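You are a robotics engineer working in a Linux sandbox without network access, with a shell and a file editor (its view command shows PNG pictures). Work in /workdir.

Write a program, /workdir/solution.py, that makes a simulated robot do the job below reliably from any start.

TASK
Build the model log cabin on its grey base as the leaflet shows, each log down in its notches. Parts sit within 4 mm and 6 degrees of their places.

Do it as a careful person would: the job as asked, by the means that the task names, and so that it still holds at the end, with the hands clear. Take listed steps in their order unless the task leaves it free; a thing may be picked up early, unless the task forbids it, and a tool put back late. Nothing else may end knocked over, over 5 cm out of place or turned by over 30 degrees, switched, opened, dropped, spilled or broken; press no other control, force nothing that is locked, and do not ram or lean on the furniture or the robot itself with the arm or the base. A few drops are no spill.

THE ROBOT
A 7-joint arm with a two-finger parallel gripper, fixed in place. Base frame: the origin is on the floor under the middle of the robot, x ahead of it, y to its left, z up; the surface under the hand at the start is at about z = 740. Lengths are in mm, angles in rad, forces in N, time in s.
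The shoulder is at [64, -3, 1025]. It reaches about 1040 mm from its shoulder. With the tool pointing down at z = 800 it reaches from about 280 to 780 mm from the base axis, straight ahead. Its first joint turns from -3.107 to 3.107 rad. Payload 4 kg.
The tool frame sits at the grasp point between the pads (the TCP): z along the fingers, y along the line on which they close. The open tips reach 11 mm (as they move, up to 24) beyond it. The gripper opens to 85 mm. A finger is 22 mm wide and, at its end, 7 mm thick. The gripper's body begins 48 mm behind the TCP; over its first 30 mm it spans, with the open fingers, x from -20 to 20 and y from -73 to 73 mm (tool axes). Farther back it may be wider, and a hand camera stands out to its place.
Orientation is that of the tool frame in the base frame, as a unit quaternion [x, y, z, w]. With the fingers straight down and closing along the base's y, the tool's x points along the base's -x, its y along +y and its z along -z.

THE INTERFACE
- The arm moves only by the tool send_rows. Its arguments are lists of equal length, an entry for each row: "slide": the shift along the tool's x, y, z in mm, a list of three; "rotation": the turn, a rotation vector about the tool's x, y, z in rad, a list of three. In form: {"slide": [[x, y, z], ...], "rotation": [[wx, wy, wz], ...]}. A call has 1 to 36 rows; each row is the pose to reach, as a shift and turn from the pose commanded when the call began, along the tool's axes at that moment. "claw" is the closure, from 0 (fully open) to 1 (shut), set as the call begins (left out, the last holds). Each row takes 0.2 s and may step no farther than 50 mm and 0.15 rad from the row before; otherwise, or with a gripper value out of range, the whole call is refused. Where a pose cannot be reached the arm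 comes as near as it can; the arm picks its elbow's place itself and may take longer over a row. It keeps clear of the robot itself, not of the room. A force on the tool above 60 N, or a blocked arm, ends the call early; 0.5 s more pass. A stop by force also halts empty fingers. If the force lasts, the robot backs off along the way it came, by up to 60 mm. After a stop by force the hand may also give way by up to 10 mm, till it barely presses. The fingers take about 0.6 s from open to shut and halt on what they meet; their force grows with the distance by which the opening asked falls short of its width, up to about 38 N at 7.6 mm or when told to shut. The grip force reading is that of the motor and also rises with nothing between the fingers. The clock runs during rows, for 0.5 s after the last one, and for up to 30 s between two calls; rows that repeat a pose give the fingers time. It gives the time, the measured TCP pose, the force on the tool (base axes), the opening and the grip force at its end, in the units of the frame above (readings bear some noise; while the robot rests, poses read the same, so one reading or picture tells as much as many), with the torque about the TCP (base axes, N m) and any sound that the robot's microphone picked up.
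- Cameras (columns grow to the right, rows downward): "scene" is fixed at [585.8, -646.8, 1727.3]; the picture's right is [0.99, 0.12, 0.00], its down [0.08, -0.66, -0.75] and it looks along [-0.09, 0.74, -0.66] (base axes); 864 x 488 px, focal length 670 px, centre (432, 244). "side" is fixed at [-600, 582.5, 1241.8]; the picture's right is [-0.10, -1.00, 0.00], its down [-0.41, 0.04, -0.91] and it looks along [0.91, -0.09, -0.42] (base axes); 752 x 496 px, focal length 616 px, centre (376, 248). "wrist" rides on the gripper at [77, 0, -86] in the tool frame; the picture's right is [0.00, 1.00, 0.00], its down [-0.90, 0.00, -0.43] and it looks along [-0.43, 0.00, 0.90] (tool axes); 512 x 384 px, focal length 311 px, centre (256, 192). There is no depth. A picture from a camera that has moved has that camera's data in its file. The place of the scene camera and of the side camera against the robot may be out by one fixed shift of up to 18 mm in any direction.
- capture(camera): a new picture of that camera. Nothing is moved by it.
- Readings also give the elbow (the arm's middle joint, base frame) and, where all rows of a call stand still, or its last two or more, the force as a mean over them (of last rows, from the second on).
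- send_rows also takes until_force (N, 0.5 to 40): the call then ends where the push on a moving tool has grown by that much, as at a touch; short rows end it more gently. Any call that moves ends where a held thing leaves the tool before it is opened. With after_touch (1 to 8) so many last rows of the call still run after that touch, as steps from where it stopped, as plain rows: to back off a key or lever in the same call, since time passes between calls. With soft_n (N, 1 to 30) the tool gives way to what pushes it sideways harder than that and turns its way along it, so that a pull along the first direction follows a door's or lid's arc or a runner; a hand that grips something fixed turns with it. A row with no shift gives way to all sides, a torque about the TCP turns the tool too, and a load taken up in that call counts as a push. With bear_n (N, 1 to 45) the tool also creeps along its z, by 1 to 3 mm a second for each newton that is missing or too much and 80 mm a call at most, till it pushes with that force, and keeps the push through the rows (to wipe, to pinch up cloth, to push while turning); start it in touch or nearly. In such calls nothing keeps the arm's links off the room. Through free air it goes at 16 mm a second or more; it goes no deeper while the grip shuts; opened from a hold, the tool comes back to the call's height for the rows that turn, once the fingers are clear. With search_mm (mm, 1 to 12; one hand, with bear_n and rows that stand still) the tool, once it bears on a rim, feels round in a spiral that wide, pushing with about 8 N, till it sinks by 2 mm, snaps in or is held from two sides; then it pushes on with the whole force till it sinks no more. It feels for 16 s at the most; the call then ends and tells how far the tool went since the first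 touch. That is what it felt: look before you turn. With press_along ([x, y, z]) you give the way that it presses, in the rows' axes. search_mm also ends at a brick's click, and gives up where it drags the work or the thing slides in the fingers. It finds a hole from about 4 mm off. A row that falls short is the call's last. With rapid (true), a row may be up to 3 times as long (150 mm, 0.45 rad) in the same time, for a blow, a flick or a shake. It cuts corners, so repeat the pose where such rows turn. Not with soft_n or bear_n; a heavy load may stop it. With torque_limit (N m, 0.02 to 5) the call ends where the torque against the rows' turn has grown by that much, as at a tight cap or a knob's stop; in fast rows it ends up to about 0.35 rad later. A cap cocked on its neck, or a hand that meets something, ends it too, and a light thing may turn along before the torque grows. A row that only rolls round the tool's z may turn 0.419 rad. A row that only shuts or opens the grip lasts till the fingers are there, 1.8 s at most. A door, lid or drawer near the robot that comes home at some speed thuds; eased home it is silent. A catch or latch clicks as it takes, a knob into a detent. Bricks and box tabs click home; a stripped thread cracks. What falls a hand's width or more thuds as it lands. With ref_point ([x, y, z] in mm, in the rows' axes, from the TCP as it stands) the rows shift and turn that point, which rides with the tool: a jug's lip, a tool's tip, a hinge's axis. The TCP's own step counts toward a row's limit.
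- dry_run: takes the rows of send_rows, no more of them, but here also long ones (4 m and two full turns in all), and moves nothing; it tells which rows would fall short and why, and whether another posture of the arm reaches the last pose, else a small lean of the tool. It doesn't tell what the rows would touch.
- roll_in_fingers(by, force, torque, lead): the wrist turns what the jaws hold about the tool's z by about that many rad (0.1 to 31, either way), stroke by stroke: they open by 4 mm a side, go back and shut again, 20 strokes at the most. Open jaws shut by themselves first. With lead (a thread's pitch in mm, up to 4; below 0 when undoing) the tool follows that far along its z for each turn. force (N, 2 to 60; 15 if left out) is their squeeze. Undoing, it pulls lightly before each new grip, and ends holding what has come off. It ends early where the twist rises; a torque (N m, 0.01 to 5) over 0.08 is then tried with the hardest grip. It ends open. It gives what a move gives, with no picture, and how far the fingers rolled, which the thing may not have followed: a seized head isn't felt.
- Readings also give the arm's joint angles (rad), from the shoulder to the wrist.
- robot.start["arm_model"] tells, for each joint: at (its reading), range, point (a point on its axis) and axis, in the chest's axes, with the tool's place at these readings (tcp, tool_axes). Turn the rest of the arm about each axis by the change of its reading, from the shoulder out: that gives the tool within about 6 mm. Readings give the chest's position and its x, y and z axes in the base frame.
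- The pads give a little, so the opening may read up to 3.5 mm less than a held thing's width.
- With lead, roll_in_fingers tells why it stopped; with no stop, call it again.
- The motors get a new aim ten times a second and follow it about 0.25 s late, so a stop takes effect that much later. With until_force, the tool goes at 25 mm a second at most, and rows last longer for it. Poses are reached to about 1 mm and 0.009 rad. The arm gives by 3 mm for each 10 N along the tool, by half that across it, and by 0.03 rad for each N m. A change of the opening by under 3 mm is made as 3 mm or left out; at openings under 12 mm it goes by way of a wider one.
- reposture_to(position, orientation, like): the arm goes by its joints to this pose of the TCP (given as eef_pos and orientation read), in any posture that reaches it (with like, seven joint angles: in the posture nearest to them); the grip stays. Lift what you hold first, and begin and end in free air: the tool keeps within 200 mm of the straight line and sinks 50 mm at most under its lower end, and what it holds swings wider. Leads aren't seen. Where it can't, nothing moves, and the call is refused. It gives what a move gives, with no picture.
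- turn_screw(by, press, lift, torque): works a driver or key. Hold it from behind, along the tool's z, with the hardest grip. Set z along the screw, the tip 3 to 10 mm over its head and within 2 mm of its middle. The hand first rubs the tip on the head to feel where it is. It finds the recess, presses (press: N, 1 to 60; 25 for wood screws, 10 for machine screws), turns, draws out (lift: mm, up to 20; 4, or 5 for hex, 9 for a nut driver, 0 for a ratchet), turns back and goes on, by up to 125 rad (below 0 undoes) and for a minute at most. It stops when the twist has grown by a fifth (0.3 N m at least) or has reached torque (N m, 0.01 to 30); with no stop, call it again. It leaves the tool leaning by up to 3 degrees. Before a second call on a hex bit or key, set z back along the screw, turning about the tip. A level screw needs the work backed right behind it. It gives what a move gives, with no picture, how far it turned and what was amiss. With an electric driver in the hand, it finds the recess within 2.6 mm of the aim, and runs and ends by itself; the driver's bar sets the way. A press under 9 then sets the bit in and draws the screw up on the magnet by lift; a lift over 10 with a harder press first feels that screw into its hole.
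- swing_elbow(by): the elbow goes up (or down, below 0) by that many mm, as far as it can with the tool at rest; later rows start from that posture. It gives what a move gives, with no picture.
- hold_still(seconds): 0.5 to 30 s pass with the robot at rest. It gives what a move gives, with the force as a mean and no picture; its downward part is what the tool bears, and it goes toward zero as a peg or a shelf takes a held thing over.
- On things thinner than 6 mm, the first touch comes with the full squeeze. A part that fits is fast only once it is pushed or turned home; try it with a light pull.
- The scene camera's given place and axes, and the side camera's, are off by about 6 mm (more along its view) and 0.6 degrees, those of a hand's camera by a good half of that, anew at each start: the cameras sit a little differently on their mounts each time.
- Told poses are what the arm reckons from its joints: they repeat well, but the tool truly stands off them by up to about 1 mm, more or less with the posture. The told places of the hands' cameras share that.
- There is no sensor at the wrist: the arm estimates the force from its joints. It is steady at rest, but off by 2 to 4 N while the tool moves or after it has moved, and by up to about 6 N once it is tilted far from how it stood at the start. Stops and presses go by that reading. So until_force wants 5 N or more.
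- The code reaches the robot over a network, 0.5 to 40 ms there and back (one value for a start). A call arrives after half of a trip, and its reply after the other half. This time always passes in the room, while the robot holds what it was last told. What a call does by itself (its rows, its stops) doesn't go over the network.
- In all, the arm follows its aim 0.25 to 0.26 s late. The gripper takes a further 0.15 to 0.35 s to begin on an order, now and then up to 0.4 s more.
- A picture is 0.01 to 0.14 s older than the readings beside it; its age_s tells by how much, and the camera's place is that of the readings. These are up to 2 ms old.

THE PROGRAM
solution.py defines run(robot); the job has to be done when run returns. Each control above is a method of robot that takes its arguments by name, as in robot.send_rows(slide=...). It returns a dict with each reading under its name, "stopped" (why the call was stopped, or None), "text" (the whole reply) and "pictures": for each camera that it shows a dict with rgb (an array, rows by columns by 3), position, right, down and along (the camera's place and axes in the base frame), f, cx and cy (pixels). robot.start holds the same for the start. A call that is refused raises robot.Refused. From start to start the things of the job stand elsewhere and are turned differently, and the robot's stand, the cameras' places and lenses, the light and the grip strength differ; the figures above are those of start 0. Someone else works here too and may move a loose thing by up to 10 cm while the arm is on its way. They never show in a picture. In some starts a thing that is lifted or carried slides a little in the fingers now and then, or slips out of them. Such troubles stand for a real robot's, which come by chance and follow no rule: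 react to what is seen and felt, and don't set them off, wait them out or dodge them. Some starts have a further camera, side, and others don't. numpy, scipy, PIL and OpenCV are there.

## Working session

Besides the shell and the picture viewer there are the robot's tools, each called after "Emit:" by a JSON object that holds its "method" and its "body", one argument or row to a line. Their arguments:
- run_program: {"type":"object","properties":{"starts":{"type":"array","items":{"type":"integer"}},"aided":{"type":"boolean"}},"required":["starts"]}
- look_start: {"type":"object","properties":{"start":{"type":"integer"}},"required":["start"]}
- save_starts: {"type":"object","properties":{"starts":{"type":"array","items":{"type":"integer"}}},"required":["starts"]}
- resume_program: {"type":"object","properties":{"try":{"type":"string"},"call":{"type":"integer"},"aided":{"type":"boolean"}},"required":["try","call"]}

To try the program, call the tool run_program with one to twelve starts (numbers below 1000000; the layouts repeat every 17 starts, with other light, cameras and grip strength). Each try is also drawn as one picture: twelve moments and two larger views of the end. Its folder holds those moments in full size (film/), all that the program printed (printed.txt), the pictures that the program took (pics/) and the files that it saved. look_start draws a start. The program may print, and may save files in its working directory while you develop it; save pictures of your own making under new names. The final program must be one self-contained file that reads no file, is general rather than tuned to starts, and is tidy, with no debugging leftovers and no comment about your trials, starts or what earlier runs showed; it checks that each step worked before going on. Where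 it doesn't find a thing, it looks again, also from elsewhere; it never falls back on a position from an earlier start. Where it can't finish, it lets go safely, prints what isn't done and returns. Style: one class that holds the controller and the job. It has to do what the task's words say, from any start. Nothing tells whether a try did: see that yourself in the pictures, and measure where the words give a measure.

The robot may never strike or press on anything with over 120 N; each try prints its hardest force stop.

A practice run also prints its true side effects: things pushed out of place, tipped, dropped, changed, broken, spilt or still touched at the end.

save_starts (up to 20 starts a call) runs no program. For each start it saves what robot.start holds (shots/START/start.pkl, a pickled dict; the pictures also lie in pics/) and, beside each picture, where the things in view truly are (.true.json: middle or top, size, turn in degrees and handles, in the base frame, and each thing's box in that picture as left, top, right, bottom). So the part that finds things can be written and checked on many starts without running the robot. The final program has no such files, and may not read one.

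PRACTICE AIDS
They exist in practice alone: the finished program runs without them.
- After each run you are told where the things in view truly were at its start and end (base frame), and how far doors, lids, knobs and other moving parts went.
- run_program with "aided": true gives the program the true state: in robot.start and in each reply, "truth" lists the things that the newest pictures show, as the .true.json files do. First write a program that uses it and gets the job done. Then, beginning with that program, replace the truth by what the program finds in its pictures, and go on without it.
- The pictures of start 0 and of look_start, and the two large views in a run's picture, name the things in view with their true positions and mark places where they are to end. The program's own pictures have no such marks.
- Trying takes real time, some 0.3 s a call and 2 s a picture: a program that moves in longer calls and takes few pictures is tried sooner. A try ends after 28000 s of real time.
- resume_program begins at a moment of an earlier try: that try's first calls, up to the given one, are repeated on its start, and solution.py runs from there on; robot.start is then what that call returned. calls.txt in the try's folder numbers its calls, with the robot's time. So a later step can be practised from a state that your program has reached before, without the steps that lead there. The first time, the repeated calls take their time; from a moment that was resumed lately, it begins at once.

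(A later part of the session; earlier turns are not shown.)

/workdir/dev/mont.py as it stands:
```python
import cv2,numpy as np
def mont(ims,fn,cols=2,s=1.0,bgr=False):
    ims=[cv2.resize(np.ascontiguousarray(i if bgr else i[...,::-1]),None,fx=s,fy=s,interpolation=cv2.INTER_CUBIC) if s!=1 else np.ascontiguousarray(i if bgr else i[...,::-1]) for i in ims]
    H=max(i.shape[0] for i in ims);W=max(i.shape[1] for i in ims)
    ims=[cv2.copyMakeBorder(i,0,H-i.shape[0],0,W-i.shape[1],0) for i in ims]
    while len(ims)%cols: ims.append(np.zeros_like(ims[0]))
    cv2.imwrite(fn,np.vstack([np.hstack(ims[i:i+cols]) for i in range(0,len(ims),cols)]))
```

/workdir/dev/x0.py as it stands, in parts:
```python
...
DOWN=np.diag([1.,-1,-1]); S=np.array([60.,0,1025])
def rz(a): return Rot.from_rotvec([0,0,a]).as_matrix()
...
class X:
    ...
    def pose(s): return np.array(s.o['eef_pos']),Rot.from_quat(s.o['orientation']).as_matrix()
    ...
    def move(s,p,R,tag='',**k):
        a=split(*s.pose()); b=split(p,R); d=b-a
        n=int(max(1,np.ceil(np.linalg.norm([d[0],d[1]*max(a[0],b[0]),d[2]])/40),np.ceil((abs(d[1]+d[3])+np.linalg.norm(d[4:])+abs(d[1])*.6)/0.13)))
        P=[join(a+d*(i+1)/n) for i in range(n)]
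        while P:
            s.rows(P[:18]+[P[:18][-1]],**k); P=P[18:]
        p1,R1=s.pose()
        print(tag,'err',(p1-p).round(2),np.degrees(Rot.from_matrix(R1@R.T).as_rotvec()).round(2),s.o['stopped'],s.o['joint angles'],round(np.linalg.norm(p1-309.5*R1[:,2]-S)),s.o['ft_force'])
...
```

```bash
cd /workdir; grep -v "^ err" runs/003_start1/printed.txt | cut -c1-150 | head -56; python3 - <<'E'
import sys;sys.path.insert(0,'dev')
from mont import *
import pickle
S=pickle.load(open('runs/003_start1/shots.pkl','rb'))
print([(i,s[0]) for i,s in enumerate(S)])
f=lambda I,fn:mont([S[i][1]['rgb'] for i in I],fn,3,1.25)
f((8,9,10,11,12,16,17,18,19),'tmp/a.png')
f((20,21,23,24,25,26,27,28,30),'tmp/b.png')
E
```

```text
base err [0.31 0.07 0.08] [ 0.08  0.16 -0.14] None [1.14, 0.853, 0.897, 1.288, -0.562, 1.319, -1.758] 597 [0.2, -0.9, 0.7]
base err [-0.52 -0.12 -0.32] [-0.03 -0.06  0.28] None [1.086, 0.778, 0.719, 1.333, -0.426, 1.166, -1.044] 586 [1.1, -0.3, -0.3]
base err [0.63 0.21 0.48] [-0.35 -0.   -0.08] None [0.984, 0.724, 0.52, 1.351, -0.326, 1.073, -0.36] 581 [1.4, 0.7, 0.3]
base err [-0.98  0.18 -0.32] [ 0.36 -0.15 -0.12] None [0.826, 0.684, 0.257, 1.37, -0.222, 1.016, 0.365] 575 [1.1, -0.9, -0.1]
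base err [ 0.18 -0.48  0.18] [-0.07  0.07  0.16] None [0.677, 0.698, 0.021, 1.323, -0.11, 1.08, 1.136] 584 [1.3, -0.7, 0.8]
base err [ 0.32 -0.08 -0.02] [-0.02 -0.04  0.06] None [0.583, 0.726, -0.15, 1.283, 0.005, 1.157, 1.763] 592 [0.1, -0.1, 0.1]
base err [ 0.31  0.31 -0.12] [-0.21 -0.04 -0.17] None [0.681, 0.442, 0.105, 1.934, -0.468, 0.375, 0.695] 428 [1.4, -0.1, 1.0]
base err [-0.79 -0.29  0.08] [ 0.11  0.12 -0.2 ] None [0.515, 0.613, -0.117, 2.007, -0.553, 0.113, 0.827] 404 [1.8, -0.3, 2.1]
basec err [-0.36 -0.17  0.77] [ 0.21  0.23 -0.11] None [0.414, 0.609, -0.209, 2.136, -0.602, 0.021, 0.925] 364 [0.9, -0.2, 1.3]
basec err [-0.33 -0.16 -0.03] [-0.17  0.07  0.  ] None [0.923, 0.817, 0.585, 1.573, -0.67, 1.033, -0.756] 529 [-0.1, -0.1, 1.3]
door err [ 0.66 -0.39 -0.61] [ 0.2  -0.03  0.15] None [0.833, 0.569, 0.668, 2.107, -0.97, 0.873, -0.749] 381 [1.2, 0.0, 1.2]
door err [-0.01 -0.14 -0.11] [-0.23 -0.08 -0.04] None [0.838, 0.749, 0.417, 1.604, -0.358, 1.208, 0.01] 519 [0.4, -0.7, 0.2]
door err [-0.76  0.89  0.89] [-0.21  0.17  0.03] None [1.042, 0.632, 0.173, 1.801, 0.225, 0.927, 0.822] 466 [0.8, -0.5, -0.4]
chim err [-0.7   0.48 -0.26] [-0.16 -0.07  0.15] None [0.71, 0.665, 0.646, 1.909, -0.787, 0.949, -0.642] 439 [0.8, 0.3, 2.2]
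chim err [ 0.42 -0.5   0.14] [-0.03  0.03  0.15] None [0.719, 0.733, 0.391, 1.644, -0.255, 1.075, 0.291] 509 [1.2, 0.8, 1.6]
chim err [0.6  0.22 0.14] [ 0.43  0.03 -0.08] None [0.745, 0.581, 0.113, 1.923, 0.29, 0.689, 1.215] 430 [1.4, 0.1, -0.1]
chim err [-0.51  0.85 -0.02] [ 0.18 -0.1  -0.  ] None [0.206, 0.475, -0.298, 2.436, -0.55, -0.195, 0.641] 270 [1.7, -1.3, 1.2]
beam err [-0.12 -0.23  0.01] [-0.19  0.07 -0.06] None [0.789, 0.499, 0.534, 2.061, -0.463, 0.745, -0.611] 393 [1.7, 0.0, 0.7]
beam err [-0.37  0.78 -0.19] [ 0.28 -0.01  0.1 ] None [0.656, 0.494, 0.166, 1.993, -0.08, 0.731, 0.464] 411 [1.0, -0.4, 0.0]
beam err [-0.58 -0.75  0.23] [-0.19  0.19  0.04] None [0.382, 0.756, 0.433, 1.785, -0.595, 1.03, -0.271] 472 [0.9, 0.0, 1.0]
roof err [0.51 0.46 0.16] [ 0.    0.19 -0.08] None [1.166, 0.764, 0.518, 1.18, -0.538, 1.304, -1.463] 616 [1.0, 0.6, 1.4]
roof err [ 0.34 -3.69 -0.34] [ 0.44 -0.68 -3.19] None [1.04, 1.255, 0.278, 0.047, -0.33, 1.984, -0.368] 735 [0.0, 0.2, 0.3]
roof err [-0.51  0.34  0.76] [0.03 0.18 0.05] None [1.323, 0.948, 0.225, 0.735, -0.037, 1.543, 1.124] 688 [1.1, 0.4, 0.2]
roofp err [ 0.41 -0.86 -0.02] [-0.12 -0.01 -0.  ] None [1.597, 0.675, 0.599, 1.754, -0.435, 0.456, -0.087] 481 [1.7, -1.1, 2.7]
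roofp err [ 0.11  0.23 -0.27] [-0.    0.08  0.11] None [1.367, 1.012, 0.321, 0.892, 0.035, 1.41, 1.126] 666 [2.2, -0.9, -1.5]
roofp err [0.39 0.27 0.03] [-0.13 -0.15  0.22] None [1.258, 0.892, 0.679, 1.299, -0.916, 1.236, -1.234] 593 [0.2, -0.1, -0.6]
roofu err [-0.34  0.88  0.52] [0.09 0.07 0.35] None [1.124, 0.56, -0.367, 2.393, 2.271, 0.644, 0.463] 283 [1.2, -1.3, 1.2]
gab err [-0.62  0.92 -0.58] [ 0.34 -0.06 -0.19] None [0.086, 1.232, 0.117, 0.389, -0.339, 1.639, -1.093] 721 [0.3, -1.4, 0.6]
gab err [ 0.22 -1.08  0.52] [-0.09 -0.06  0.24] None [0.382, 0.866, 0.476, 1.276, -0.6, 0.901, -2.372] 597 [1.0, -1.0, 1.2]
gab err [ 0.31 -0.65  0.32] [-0.35 -0.2   0.24] None [0.293, 1.117, -0.169, 0.661, 0.412, 1.433, 1.306] 695 [-0.1, 0.2, -0.5]
gab err [-0.2   0.6   0.65] [-0.09  0.1   0.13] None [0.56, 1.004, 0.419, 0.953, 0.002, 1.159, -1.381] 657 [0.7, 0.0, -1.0]
short err [-0.2   0.73 -0.69] [ 0.34  0.18 -0.18] None [-0.112, 0.991, 0.227, 1.077, -0.286, 1.15, -0.857] 635 [0.6, 0.6, 1.5]
short err [-0.65  0.88 -0.9 ] [-0.02  0.29 -0.11] None [-0.483, 0.819, -0.26, 1.62, -0.072, 0.442, 0.738] 511 [1.7, 0.5, 0.8]
long err [-0.07 -0.19  0.19] [-0.05  0.28 -0.26] None [-0.62, 0.583, -0.452, 1.972, -0.096, 0.417, 1.004] 412 [2.1, -0.7, 0.8]
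long err [ 0.23 -0.38  0.21] [-0.02 -0.01  0.1 ] None [0.019, 0.695, 0.246, 1.562, -0.253, 0.974, -0.579] 529 [0.1, 0.9, 0.2]
cross err [-0.81 -0.13 -0.24] [ 0.13  0.53 -0.17] None [0.88, 0.457, -0.307, 2.065, 0.237, 0.555, -0.18] 385 [1.2, -0.5, 0.6]
cross err [-0.21  0.6  -0.04] [-0.28  0.03  0.37] None [0.546, 0.67, -0.693, 1.967, 0.497, 0.7, 1.223] 411 [-0.2, -0.7, 0.4]
0 85.2 0.1
0.2 68.4 0.0
0.4 51.2 0.1
0.5 42.4 0.0
0.6 34.4 0.1
0.65 29.2 0.0
0.7 25.2 0.0
0.75 21.2 0.1
0.8 17.2 0.1
0.85 12.4 0.1
0.9 8.8 0.0
1 0.0 35.4
fine0 err [0.23 0.04 0.28] [ 0.31 -0.14 -0.3 ] None [0.36, 0.473, -0.525, 1.593, 0.251, 1.14, 1.354] 516 [0.7, -0.3, 0.4]
fine1 err [ 0.43 -0.16 -0.12] [-0.1   0.05  0.06] None [0.363, 0.478, -0.524, 1.585, 0.255, 1.148, 1.358] 518 [0.6, -0.4, 0.7]
fine2 err [-0.67 -0.36  0.08] [-0.1   0.05  0.06] None [0.363, 0.476, -0.525, 1.588, 0.255, 1.148, 1.356] 517 [0.3, -0.7, 0.7]
fine0 err [ 0.28  0.8  -0.55] [-0.1   0.05  0.06] None [0.38, 0.489, -0.522, 1.587, 0.26, 1.138, 1.339] 517 [-0.7, -0.3, 0.6]
fine1 err [-0.32  0.    0.15] [-0.1   0.05  0.06] None [0.379, 0.485, -0.524, 1.59, 0.26, 1.138, 1.339] 517 [-0.7, -0.4, 0.6]
fine2 err [-0.22 -0.1   0.05] [ 0.41  0.07 -0.45] None [0.372, 0.483, -0.525, 1.595, 0.251, 1.129, 1.339] 515 [-0.5, 0.2, 0.2]
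fine0 err [ 0.01 -0.13  0.02] [-0.16  0.2   0.06] None [0.387, 0.492, -0.522, 1.599, 0.264, 1.124, 1.328] 515 [-0.3, 1.0, 1.3]
[(0, 'base'), (1, 'base'), (2, 'base'), (3, 'base'), (4, 'base'), (5, 'base'), (6, 'base'), (7, 'base'), (8, 'basec'), (9, 'basec'), (10, 'door'), (11, 'door'), (12, 'door'), (13, 'chim'), (14, 'chim'), (15, 'chim'), (16, 'chim'), (17, 'beam'), (18, 'beam'), (19, 'beam'), (20, 'roof'), (21, 'roof'), (22, 'roof'), (23, 'roofp'), (24, 'roofp'), (25, 'roofp'), (26, 'roofu'), (27, 'gab'), (28, 'gab'), (29, 'gab'), (30, 'gab'), (31, 'short'), (32, 'short'), (33, 'long'), (34, 'long'), (35, 'cross'), (36, 'cross'), (37, 'hand'), (38, 'hand'), (39, 'hand'), (40, 'hand'), (41, 'hand'), (42, 'hand'), (43, 'hand'), (44, 'hand'), (45, 'fing'), (46, 'fing'), (47, 'fing'), (48, 'fing'), (49, 'fing'), (50, 'fing'), (51, 'fing'), (52, 'fing'), (53, 'fing'), (54, 'fing'), (55, 'fing'), (56, 'fing')]
```

View /workdir/tmp/a.png

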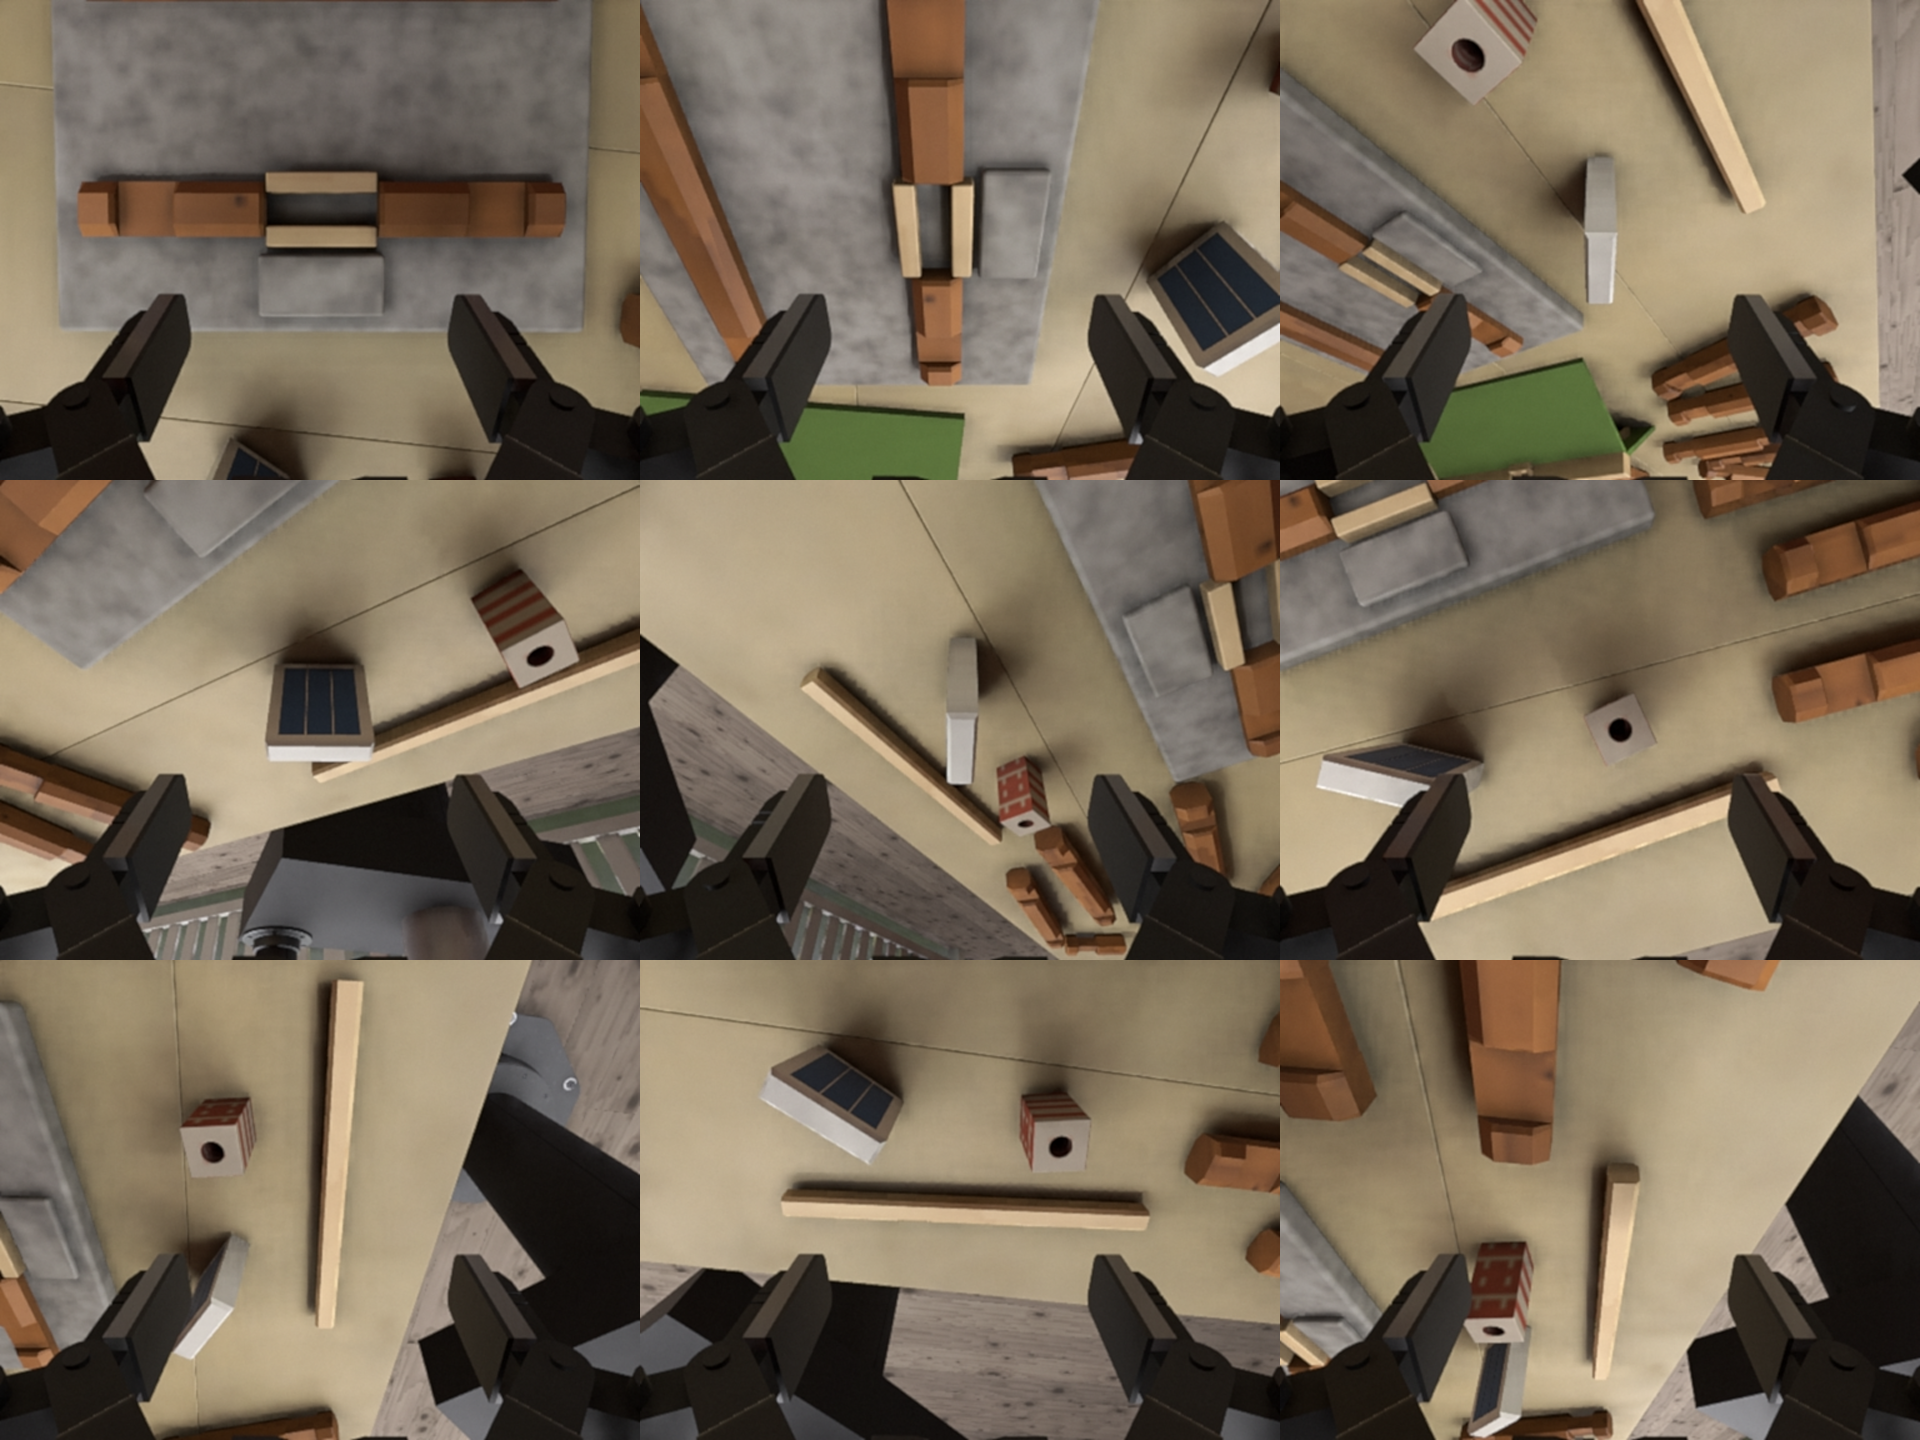

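View /workdir/tmp/b.png

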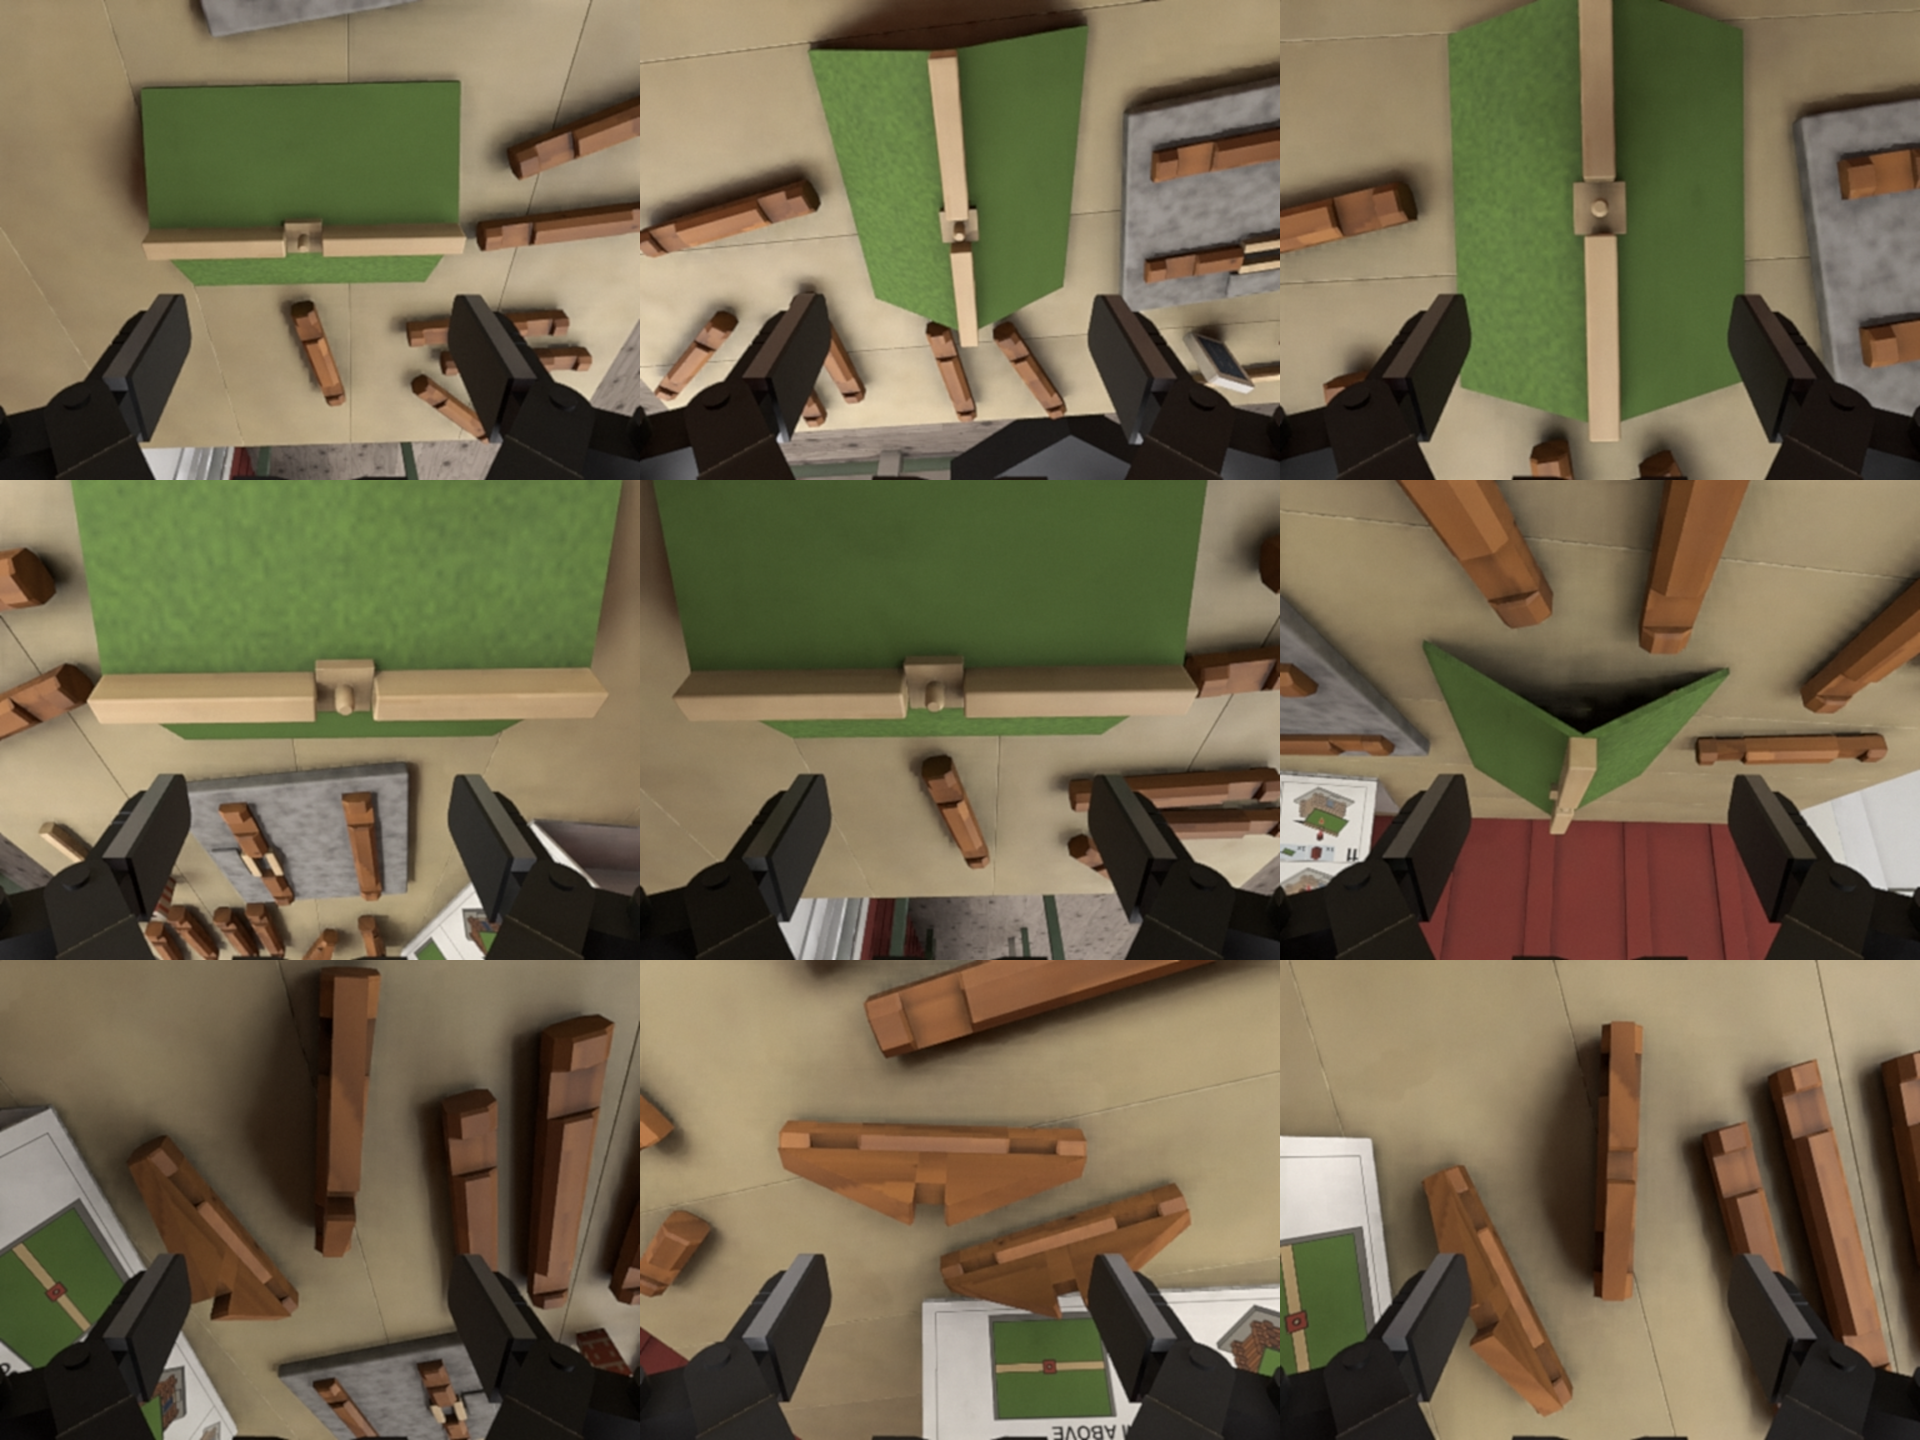

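```bash
cd /workdir; python3 - <<'E'
import sys;sys.path.insert(0,'dev')
from mont import *
import pickle
from scipy.spatial.transform import Rotation as Rot
S=pickle.load(open('runs/003_start1/shots.pkl','rb'))
ims=[]
for i in (37,39,41,43,38,40,42,44):
    n,c,p,q,w=S[i]; R=Rot.from_quat(q).as_matrix()
    def pr(X):
        Y=(np.array(p)+R@np.array(X,float))-c['position']; z=Y@c['along']; return np.array([c['cx']+c['f']*(Y@c['right'])/z,c['cy']+c['f']*(Y@c['down'])/z]),z
    u,z=pr([0,0,-90]); s=z/c['f']  # mm per px
    k=1.2*s
    M=np.array([[k,0,230-k*u[0]],[0,k,230-k*u[1]]])
    im=cv2.warpAffine(c['rgb'],M,(460,460),flags=cv2.INTER_CUBIC)
    im=np.clip(255*(im/255.)**.6,0,255).astype(np.uint8)
    for X in [(0,0,0),(77,0,-86),(0,0,-100),(0,0,-200),(-77,0,-86)]:
        a=M@np.r_[pr(X)[0],1]; cv2.circle(im,(int(a[0]),int(a[1])),2,(255,0,0),-1)
    ims.append(im); print(np.round(R.T@c['along'],2))
mont(ims,'tmp/a.png',4)
T=[]
for n,c,p,q,w in S:
    if c['f']<320:
        R=Rot.from_quat(q).as_matrix(); T.append(np.r_[R.T@(c['position']-p),R.T@c['right'],R.T@c['along']])
np.set_printoptions(suppress=True,precision=4)
print(np.mean(T,0),np.std(T,0))
E
cat > dev/e2.py <<'E'
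def run(robot):
    x=X(robot)
    p=np.array([400,300,950.])
    x.move(p,rz(0.6)@DOWN)
    def step(d,w):
        x.o=robot.send_rows(slide=[d,d],rotation=[w,w]); p1,R1=x.pose()
        print(d,w,p1,(rz(.6).T@(p1-p)).round(1),np.degrees(Rot.from_matrix(R1@(rz(.6)@DOWN).T).as_rotvec()).round(2))
    for i in range(12): step([.25,0,0],[0,0,0])
    for i in range(6): step([0,0,.3],[0,0,0])
    for i in range(8): step([0,0,0],[0,0,.003])
    for i in range(6): step([5.3,0,0],[0,0,0])
    for i in range(6): step([0,0,5.3],[0,0,0])
    for i in range(4): step([0,0,0],[0,0,.1])
    for i in range(4): step([0,0,0],[0,0,0])
E
cat dev/x0.py dev/e2.py > solution.py
```

```text
[ 0.04 -0.89  0.46]
[ 0.66 -0.6   0.46]
[0.89 0.04 0.46]
[0.6  0.65 0.46]
[-0.08 -0.58  0.81]
[ 0.36 -0.47  0.81]
[ 0.58 -0.08  0.81]
[0.47 0.36 0.81]
[ 76.6155   0.0214 -86.1646   0.001    1.       0.      -0.4303   0.0004
   0.9027] [0.4223 0.4698 0.1892 0.0007 0.     0.0009 0.0007 0.0009 0.0004]
```

View /workdir/tmp/a.png

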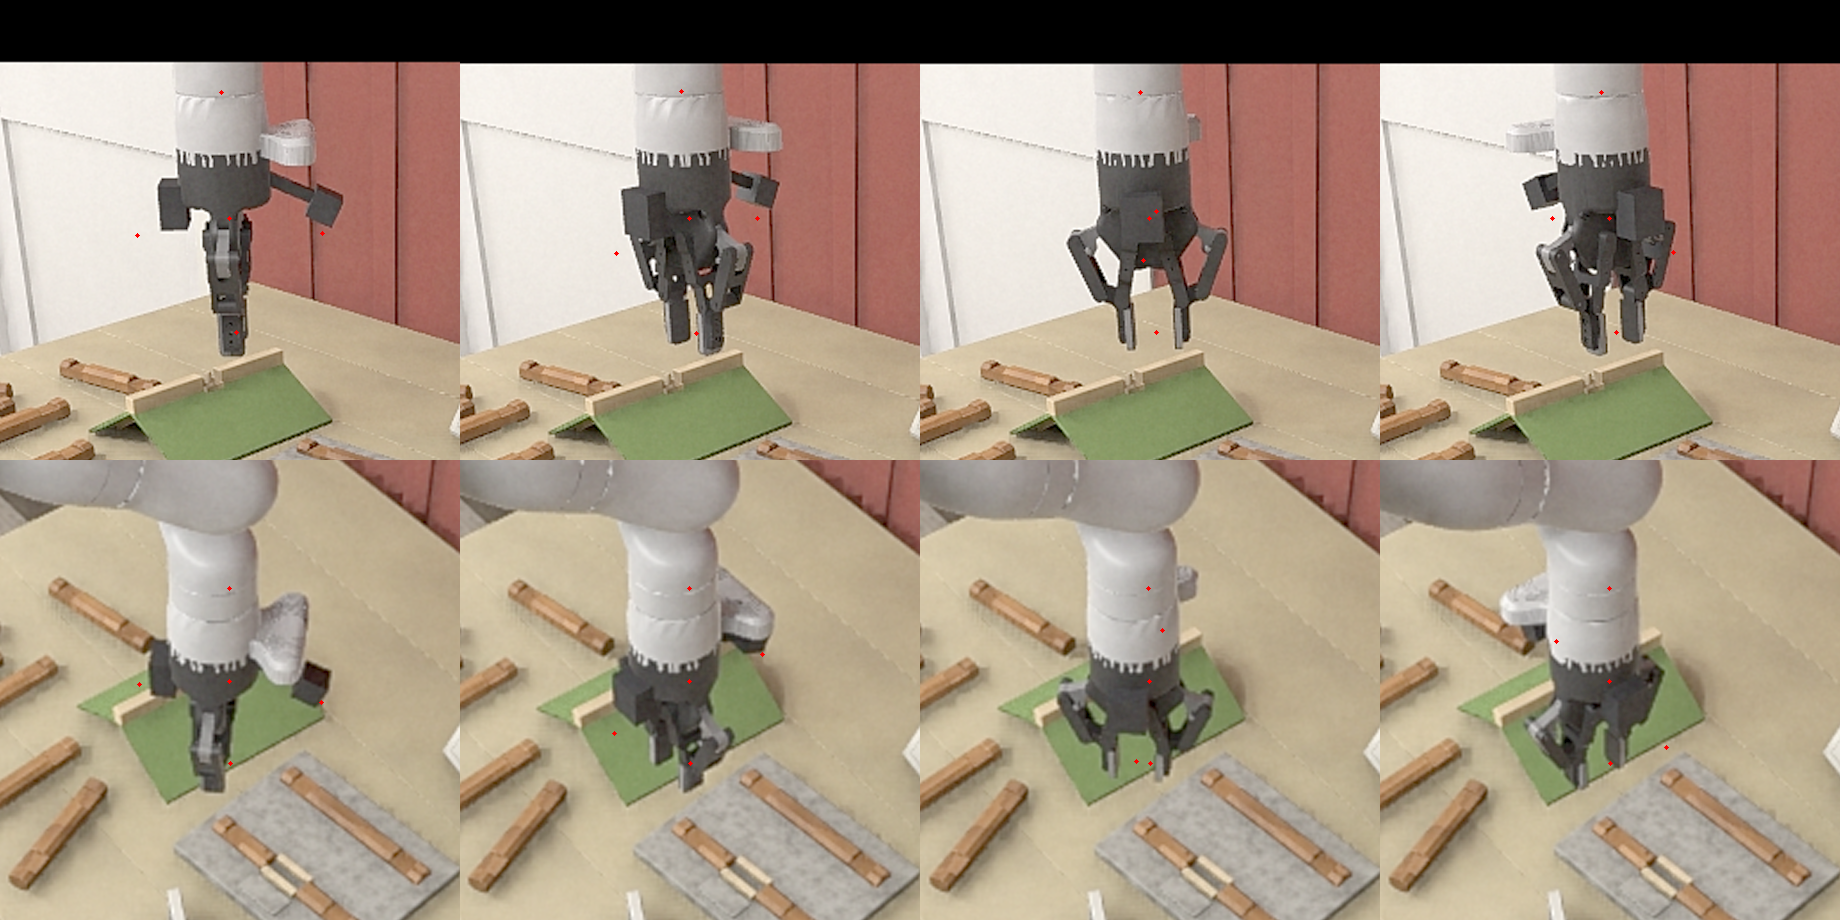

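Emit:
{"method": "run_program", "body": {
  "starts": [1],
  "aided": true
}}

```text
start 1: the program ran to its end; ended at 47 s after 48 calls; force stops 0; side effects: none; picture: runs/004_start1/film.png
truly, at the start (base frame, mm): cabin base middle [492.0, 355.0, 752.0], turned -39.0 degrees; cabin door middle [368.0, 245.0, 767.0], turned -73.0 degrees; cross log middle [216.0, 674.0, 751.0], turned 146.0 degrees; cross log middle [230.0, 354.0, 751.0], turned 67.0 degrees; long log middle [544.0, -34.0, 751.0], turned -52.0 degrees; short log middle [811.0, -115.0, 751.0], turned -153.0 degrees; short log middle [660.0, -115.0, 751.0], turned -159.0 degrees; cross log middle [176.0, 417.0, 751.0], turned 51.0 degrees; cross log middle [31.0, 640.0, 751.0], turned 176.0 degrees; long log middle [546.0, 51.0, 751.0], turned -45.0 degrees; short log middle [767.0, -38.0, 751.0], turned 53.0 degrees; short log middle [881.0, 6.0, 751.0], turned -13.0 degrees; cross log middle [127.0, 534.0, 751.0], turned 49.0 degrees; cross log middle [62.0, 543.0, 751.0], turned 45.0 degrees; long log middle [595.0, 87.0, 751.0], turned -43.0 degrees; long log middle [611.0, 134.0, 751.0], turned -43.0 degrees
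truly, at the end (base frame, mm): cabin base middle [492.0, 355.0, 752.0], turned -39.0 degrees; cabin door middle [368.0, 245.0, 767.0], turned -73.0 degrees; cross log middle [216.0, 674.0, 751.0], turned 146.0 degrees; cross log middle [230.0, 354.0, 751.0], turned 67.0 degrees; long log middle [544.0, -34.0, 751.0], turned -52.0 degrees; short log middle [811.0, -115.0, 751.0], turned -153.0 degrees; short log middle [660.0, -115.0, 751.0], turned -159.0 degrees; cross log middle [176.0, 417.0, 751.0], turned 51.0 degrees; cross log middle [31.0, 640.0, 751.0], turned 176.0 degrees; long log middle [546.0, 51.0, 751.0], turned -45.0 degrees; short log middle [767.0, -38.0, 751.0], turned 53.0 degrees; short log middle [881.0, 6.0, 751.0], turned -13.0 degrees; cross log middle [127.0, 534.0, 751.0], turned 49.0 degrees; cross log middle [62.0, 543.0, 751.0], turned 45.0 degrees; long log middle [595.0, 87.0, 751.0], turned -43.0 degrees; long log middle [611.0, 134.0, 751.0], turned -43.0 degrees
, 0] [401.6 301.5 949. ] [ 2.2  0.3 -1. ] [ 0.07 -0.22  0.06]
[0, 0, 0.3] [0, 0, 0] [401.6 301.5 949. ] [ 2.2  0.3 -1. ] [ 0.07 -0.22  0.06]
[0, 0, 0.3] [0, 0, 0] [401.6 301.6 947.8] [ 2.2  0.4 -2.2] [ 0.07 -0.22  0.06]
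[0, 0, 0] [0, 0, 0.003] [401.7 301.6 947.9] [ 2.3  0.4 -2.1] [ 0.07 -0.22  0.06]
[0, 0, 0] [0, 0, 0.003] [401.7 301.7 947.9] [ 2.4  0.4 -2.1] [ 0.07 -0.22 -0.44]
[0, 0, 0] [0, 0, 0.003] [401.7 301.7 947.9] [ 2.4  0.4 -2.1] [ 0.07 -0.22 -0.44]
[0, 0, 0] [0, 0, 0.003] [401.7 301.6 947.9] [ 2.3  0.4 -2.1] [ 0.07 -0.22 -0.44]
[0, 0, 0] [0, 0, 0.003] [401.7 301.7 947.9] [ 2.4  0.4 -2.1] [ 0.18 -0.19 -1.02]
[0, 0, 0] [0, 0, 0.003] [401.7 301.7 947.9] [ 2.4  0.4 -2.1] [ 0.18 -0.19 -1.02]
[0, 0, 0] [0, 0, 0.003] [401.7 301.7 947.9] [ 2.4  0.4 -2.1] [ 0.18 -0.19 -1.02]
[0, 0, 0] [0, 0, 0.003] [401.7 301.7 947.9] [ 2.4  0.4 -2.1] [ 0.07 -0.22 -1.49]
[5.3, 0, 0] [0, 0, 0] [406.3 304.6 947.8] [ 7.8  0.2 -2.2] [ 0.18 -0.19 -1.49]
[5.3, 0, 0] [0, 0, 0] [410.5 306.9 947.6] [12.6 -0.2 -2.4] [ 0.07 -0.22 -1.49]
[5.3, 0, 0] [0, 0, 0] [415.1 310.6 948.1] [18.4  0.2 -1.9] [ 0.07 -0.22 -1.49]
[5.3, 0, 0] [0, 0, 0] [419.5 313.2 948.1] [23.5 -0.1 -1.9] [ 0.07 -0.22 -1.49]
[5.3, 0, 0] [0, 0, 0] [423.9 316.2 948. ] [28.9 -0.1 -2. ] [ 0.07 -0.22 -1.49]
[5.3, 0, 0] [0, 0, 0] [428.2 318.8 948.1] [33.9 -0.4 -1.9] [ 0.07 -0.22 -1.49]
[0, 0, 5.3] [0, 0, 0] [428.2 319.  942.6] [34.  -0.2 -7.4] [ 0.07 -0.22 -1.49]
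[0, 0, 5.3] [0, 0, 0] [428.4 319.  937.3] [ 34.2  -0.4 -12.7] [ 0.07 -0.22 -1.49]
[0, 0, 5.3] [0, 0, 0] [428.3 319.  932.3] [ 34.1  -0.3 -17.7] [ 0.07 -0.22 -1.49]
[0, 0, 5.3] [0, 0, 0] [428.1 318.7 927.3] [ 33.8  -0.4 -22.7] [ 0.03 -0.11 -1.49]
[0, 0, 5.3] [0, 0, 0] [428.6 319.1 922. ] [ 34.4  -0.4 -28. ] [ 0.07 -0.22 -1.49]
[0, 0, 5.3] [0, 0, 0] [428.4 319.4 916.6] [ 34.4  -0.  -33.4] [ 0.18 -0.19 -1.49]
[0, 0, 0] [0, 0, 0.1] [428.6 319.2 916.8] [ 34.4  -0.3 -33.2] [ 0.18 -0.19 -6.97]
[0, 0, 0] [0, 0, 0.1] [428.7 319.  915.9] [ 34.4  -0.5 -34.1] [  0.07  -0.22 -12.95]
[0, 0, 0] [0, 0, 0.1] [428.  318.7 916.1] [ 33.7  -0.4 -33.9] [  0.21  -0.3  -18.62]
[0, 0, 0] [0, 0, 0.1] [428.2 318.8 916.4] [ 33.9  -0.4 -33.6] [  0.18  -0.19 -24.28]
[0, 0, 0] [0, 0, 0] [428.3 318.7 916.5] [ 33.9  -0.5 -33.5] [  0.18  -0.19 -24.16]
[0, 0, 0] [0, 0, 0] [428.3 318.7 916.5] [ 33.9  -0.5 -33.5] [  0.18  -0.19 -24.16]
[0, 0, 0] [0, 0, 0] [428.3 318.7 916.5] [ 33.9  -0.5 -33.5] [  0.18  -0.19 -24.16]
[0, 0, 0] [0, 0, 0] [428.3 318.7 916.5] [ 33.9  -0.5 -33.5] [  0.18  -0.19 -24.16]
```

```bash
cd /workdir; head -20 runs/004_start1/printed.txt; python3 - <<'E'
import pickle,numpy as np
from scipy.spatial.transform import Rotation as Rot
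np.set_printoptions(suppress=True,precision=4,linewidth=150)
for f in ('002_start0','003_start1'):
  S=pickle.load(open(f'runs/{f}/shots.pkl','rb'))
  for s in S[:12]:
    n,c,p,q=s[:4]
    R=Rot.from_quat(q).as_matrix(); print(R.T@(c['position']-p),c['age_s'],c['position'])
for i in range(17):
    d=pickle.load(open(f'shots/{i}/start.pkl','rb')); c=d['pictures']['wrist']; R=np.array(d['arm_model']['tool_axes']).T
    R=Rot.from_quat(d['orientation']).as_matrix()
    print(R.T@(c['position']-d['eef_pos']),R.T@c['along'],R.T@c['right'])
E
```

```text
 err [-0.4  0.7  0. ] [ 0.07 -0.22 -0.08] None [0.988, 0.44, 0.387, 1.642, -0.183, 1.093, 0.049] 510 [1.2, 0.5, 1.8]
[0.25, 0, 0] [0, 0, 0] [399.5 300.6 950. ] [-0.1  0.8  0. ] [ 0.07 -0.22  0.06]
[0.25, 0, 0] [0, 0, 0] [399.5 300.6 950. ] [-0.1  0.8  0. ] [ 0.07 -0.22  0.06]
[0.25, 0, 0] [0, 0, 0] [400.5 300.8 949.9] [ 0.9  0.4 -0.1] [ 0.07 -0.22  0.06]
[0.25, 0, 0] [0, 0, 0] [400.4 300.8 949.9] [ 0.8  0.4 -0.1] [ 0.07 -0.22  0.06]
[0.25, 0, 0] [0, 0, 0] [400.4 300.8 949.9] [ 0.8  0.4 -0.1] [ 0.07 -0.22  0.06]
[0.25, 0, 0] [0, 0, 0] [400.4 300.8 949.9] [ 0.8  0.4 -0.1] [ 0.07 -0.22  0.06]
[0.25, 0, 0] [0, 0, 0] [400.4 300.8 949.9] [ 0.8  0.4 -0.1] [ 0.07 -0.22  0.06]
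[0.25, 0, 0] [0, 0, 0] [400.4 300.8 949.9] [ 0.8  0.4 -0.1] [ 0.07 -0.22  0.06]
[0.25, 0, 0] [0, 0, 0] [401.  301.5 950.2] [1.7 0.7 0.2] [ 0.07 -0.22  0.06]
[0.25, 0, 0] [0, 0, 0] [401.  301.5 950.3] [1.7 0.7 0.3] [ 0.07 -0.22  0.06]
[0.25, 0, 0] [0, 0, 0] [401.  301.5 950.2] [1.7 0.7 0.2] [ 0.07 -0.22  0.06]
[0.25, 0, 0] [0, 0, 0] [401.  301.5 950.3] [1.7 0.7 0.3] [ 0.07 -0.22  0.06]
[0, 0, 0.3] [0, 0, 0] [401.5 301.7 949.9] [ 2.2  0.6 -0.1] [ 0.07 -0.22  0.06]
[0, 0, 0.3] [0, 0, 0] [401.6 301.5 948.9] [ 2.2  0.3 -1.1] [ 0.07 -0.22  0.06]
[0, 0, 0.3] [0, 0, 0] [401.6 301.5 948.9] [ 2.2  0.3 -1.1] [ 0.07 -0.22  0.06]
[0, 0, 0.3] [0, 0, 0] [401.6 301.5 949. ] [ 2.2  0.3 -1. ] [ 0.07 -0.22  0.06]
[0, 0, 0.3] [0, 0, 0] [401.6 301.5 949. ] [ 2.2  0.3 -1. ] [ 0.07 -0.22  0.06]
[0, 0, 0.3] [0, 0, 0] [401.6 301.6 947.8] [ 2.2  0.4 -2.2] [ 0.07 -0.22  0.06]
[0, 0, 0] [0, 0, 0.003] [401.7 301.6 947.9] [ 2.3  0.4 -2.1] [ 0.07 -0.22  0.06]Traceback (most recent call last):
  File "<stdin>", line 8, in <module>
  File "scipy/spatial/transform/_rotation.pyx", line 1012, in scipy.spatial.transform._rotation.Rotation.from_quat
  File "scipy/spatial/transform/_rotation.pyx", line 850, in scipy.spatial.transform._rotation.Rotation.__init__
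ValueError: Expected `quat` to have shape (4,) or (N, 4), got ().
```

```bash
cd /workdir; python3 - <<'E'
import pickle,numpy as np
from scipy.spatial.transform import Rotation as Rot
np.set_printoptions(suppress=True,precision=4,linewidth=150)
for f in ('003_start1',):
  S=pickle.load(open(f'runs/{f}/shots.pkl','rb'))
  for s in S[:12]+S[45:]:
    n,c,p,q=s[:4]
    R=Rot.from_quat(q).as_matrix(); print((R.T@(c['position']-p)).round(2),c['age_s'],c['position'],p)
for i in range(0,17,2):
    d=pickle.load(open(f'shots/{i}/start.pkl','rb')); c=d['pictures']['wrist']; R=np.array(d['arm_model']['tool_axes']).T
    print((R.T@(c['position']-d['eef_pos'])).round(2),R.T@c['along'],R.T@c['right'])
E
```

```text
[ 77.43   0.18 -85.96] 0.112 [499.7 269.3 994.9] [493.8, 338.0, 902.0]
[ 77.     0.37 -86.12] 0.125 [557.8 301.1 994.8] [504.8, 344.1, 901.6]
[ 76.64   0.5  -86.06] 0.115 [577.5 362.6 995.4] [509.7, 356.7, 902.4]
[ 76.21   0.38 -86.03] 0.139 [544.5 420.1 995. ] [501.8, 368.5, 901.6]
[ 76.34  -0.38 -86.03] 0.118 [477.  438.1 995. ] [489.2, 371.4, 902.1]
[ 76.38  -0.25 -86.31] 0.132 [426.1 408.1 995.1] [479.0, 365.7, 901.9]
[ 76.29   0.45 -86.56] 0.116 [ 492.1  354.7 1010. ] [471.9, 330.1, 899.1]
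[ 76.33   0.71 -86.33] 0.113 [491.6 353.4 930.1] [470.8, 329.5, 819.3]
[ 76.59   0.27 -85.97] 0.118 [462.4 318.  910.5] [439.1, 290.7, 801.1]
[ 77.09   0.67 -86.29] 0.138 [525.3 260.3 883.2] [455.5, 317.4, 810.7]
[ 77.37   0.17 -86.16] 0.141 [404.  129.1 889.3] [374.2, 226.5, 834.2]
[ 76.72   0.42 -86.1 ] 0.115 [482.8 279.7 890.3] [386.1, 250.4, 834.7]
[ 76.38  -0.75 -86.16] 0.134 [ 348.7  356.4 1036.6] [400.2, 300.2, 950.3]
[ 76.45  -0.78 -85.94] 0.124 [ 348.4  357.  1036.5] [400.3, 300.5, 950.8]
[ 76.53  -0.52 -86.4 ] 0.113 [ 348.9  355.8 1036.3] [400.4, 299.5, 949.7]
[ 76.14  -0.65 -86.34] 0.138 [ 348.5  356.2 1036.5] [400.1, 300.3, 950.1]
[ 76.34  -0.21 -86.14] 0.139 [ 349.2  357.1 1036.4] [400.1, 300.3, 950.2]
[ 76.35  -0.52 -86.15] 0.14 [ 349.3  356.7 1035.8] [400.4, 299.9, 949.7]
[ 76.23  -0.22 -86.39] 0.129 [ 349.1  356.3 1036.5] [400.2, 299.9, 950.0]
[ 76.27  -0.73 -86.14] 0.14 [ 349.4  356.6 1036.6] [400.6, 300.0, 950.5]
[ 76.61  -0.8  -85.94] 0.129 [ 348.6  356.4 1036.1] [400.7, 299.7, 950.5]
[ 76.25  -0.58 -86.24] 0.129 [ 349.8  356.7 1036.6] [400.4, 300.2, 950.0]
[ 76.29  -0.58 -86.18] 0.128 [ 348.5  356.3 1035.7] [399.9, 299.8, 949.6]
[ 76.27  -0.57 -86.04] 0.118 [ 348.6  356.7 1035.7] [400.3, 300.1, 950.0]
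[ 77.26  -0.1  -86.24] [-0.4303 -0.0001  0.9026] [0.0012 1.     0.0008]
[ 77.5    0.47 -85.89] [-0.4305 -0.0026  0.9026] [-0.0024  1.      0.0017]
[ 76.21   0.4  -86.24] [-0.4313  0.0007  0.9022] [0.0018 1.     0.0001]
[ 77.67   0.77 -86.12] [-0.4294 -0.0001  0.903 ] [0.001  1.     0.0006]
[ 76.33  -0.76 -84.77] [-0.4306 -0.0001  0.9025] [0.     1.     0.0001]
[ 77.1    0.67 -85.9 ] [-0.4302 -0.0003  0.9027] [0.     1.     0.0004]
[ 76.38  -0.42 -86.12] [-0.4296 -0.0003  0.903 ] [-0.0017  1.     -0.0004]
[ 77.74  -0.09 -85.95] [-0.43   -0.0018  0.9029] [-0.001   1.      0.0015]
[ 75.93   0.05 -86.07] [-0.4293 -0.001   0.9032] [0.0002 1.     0.0013]
```

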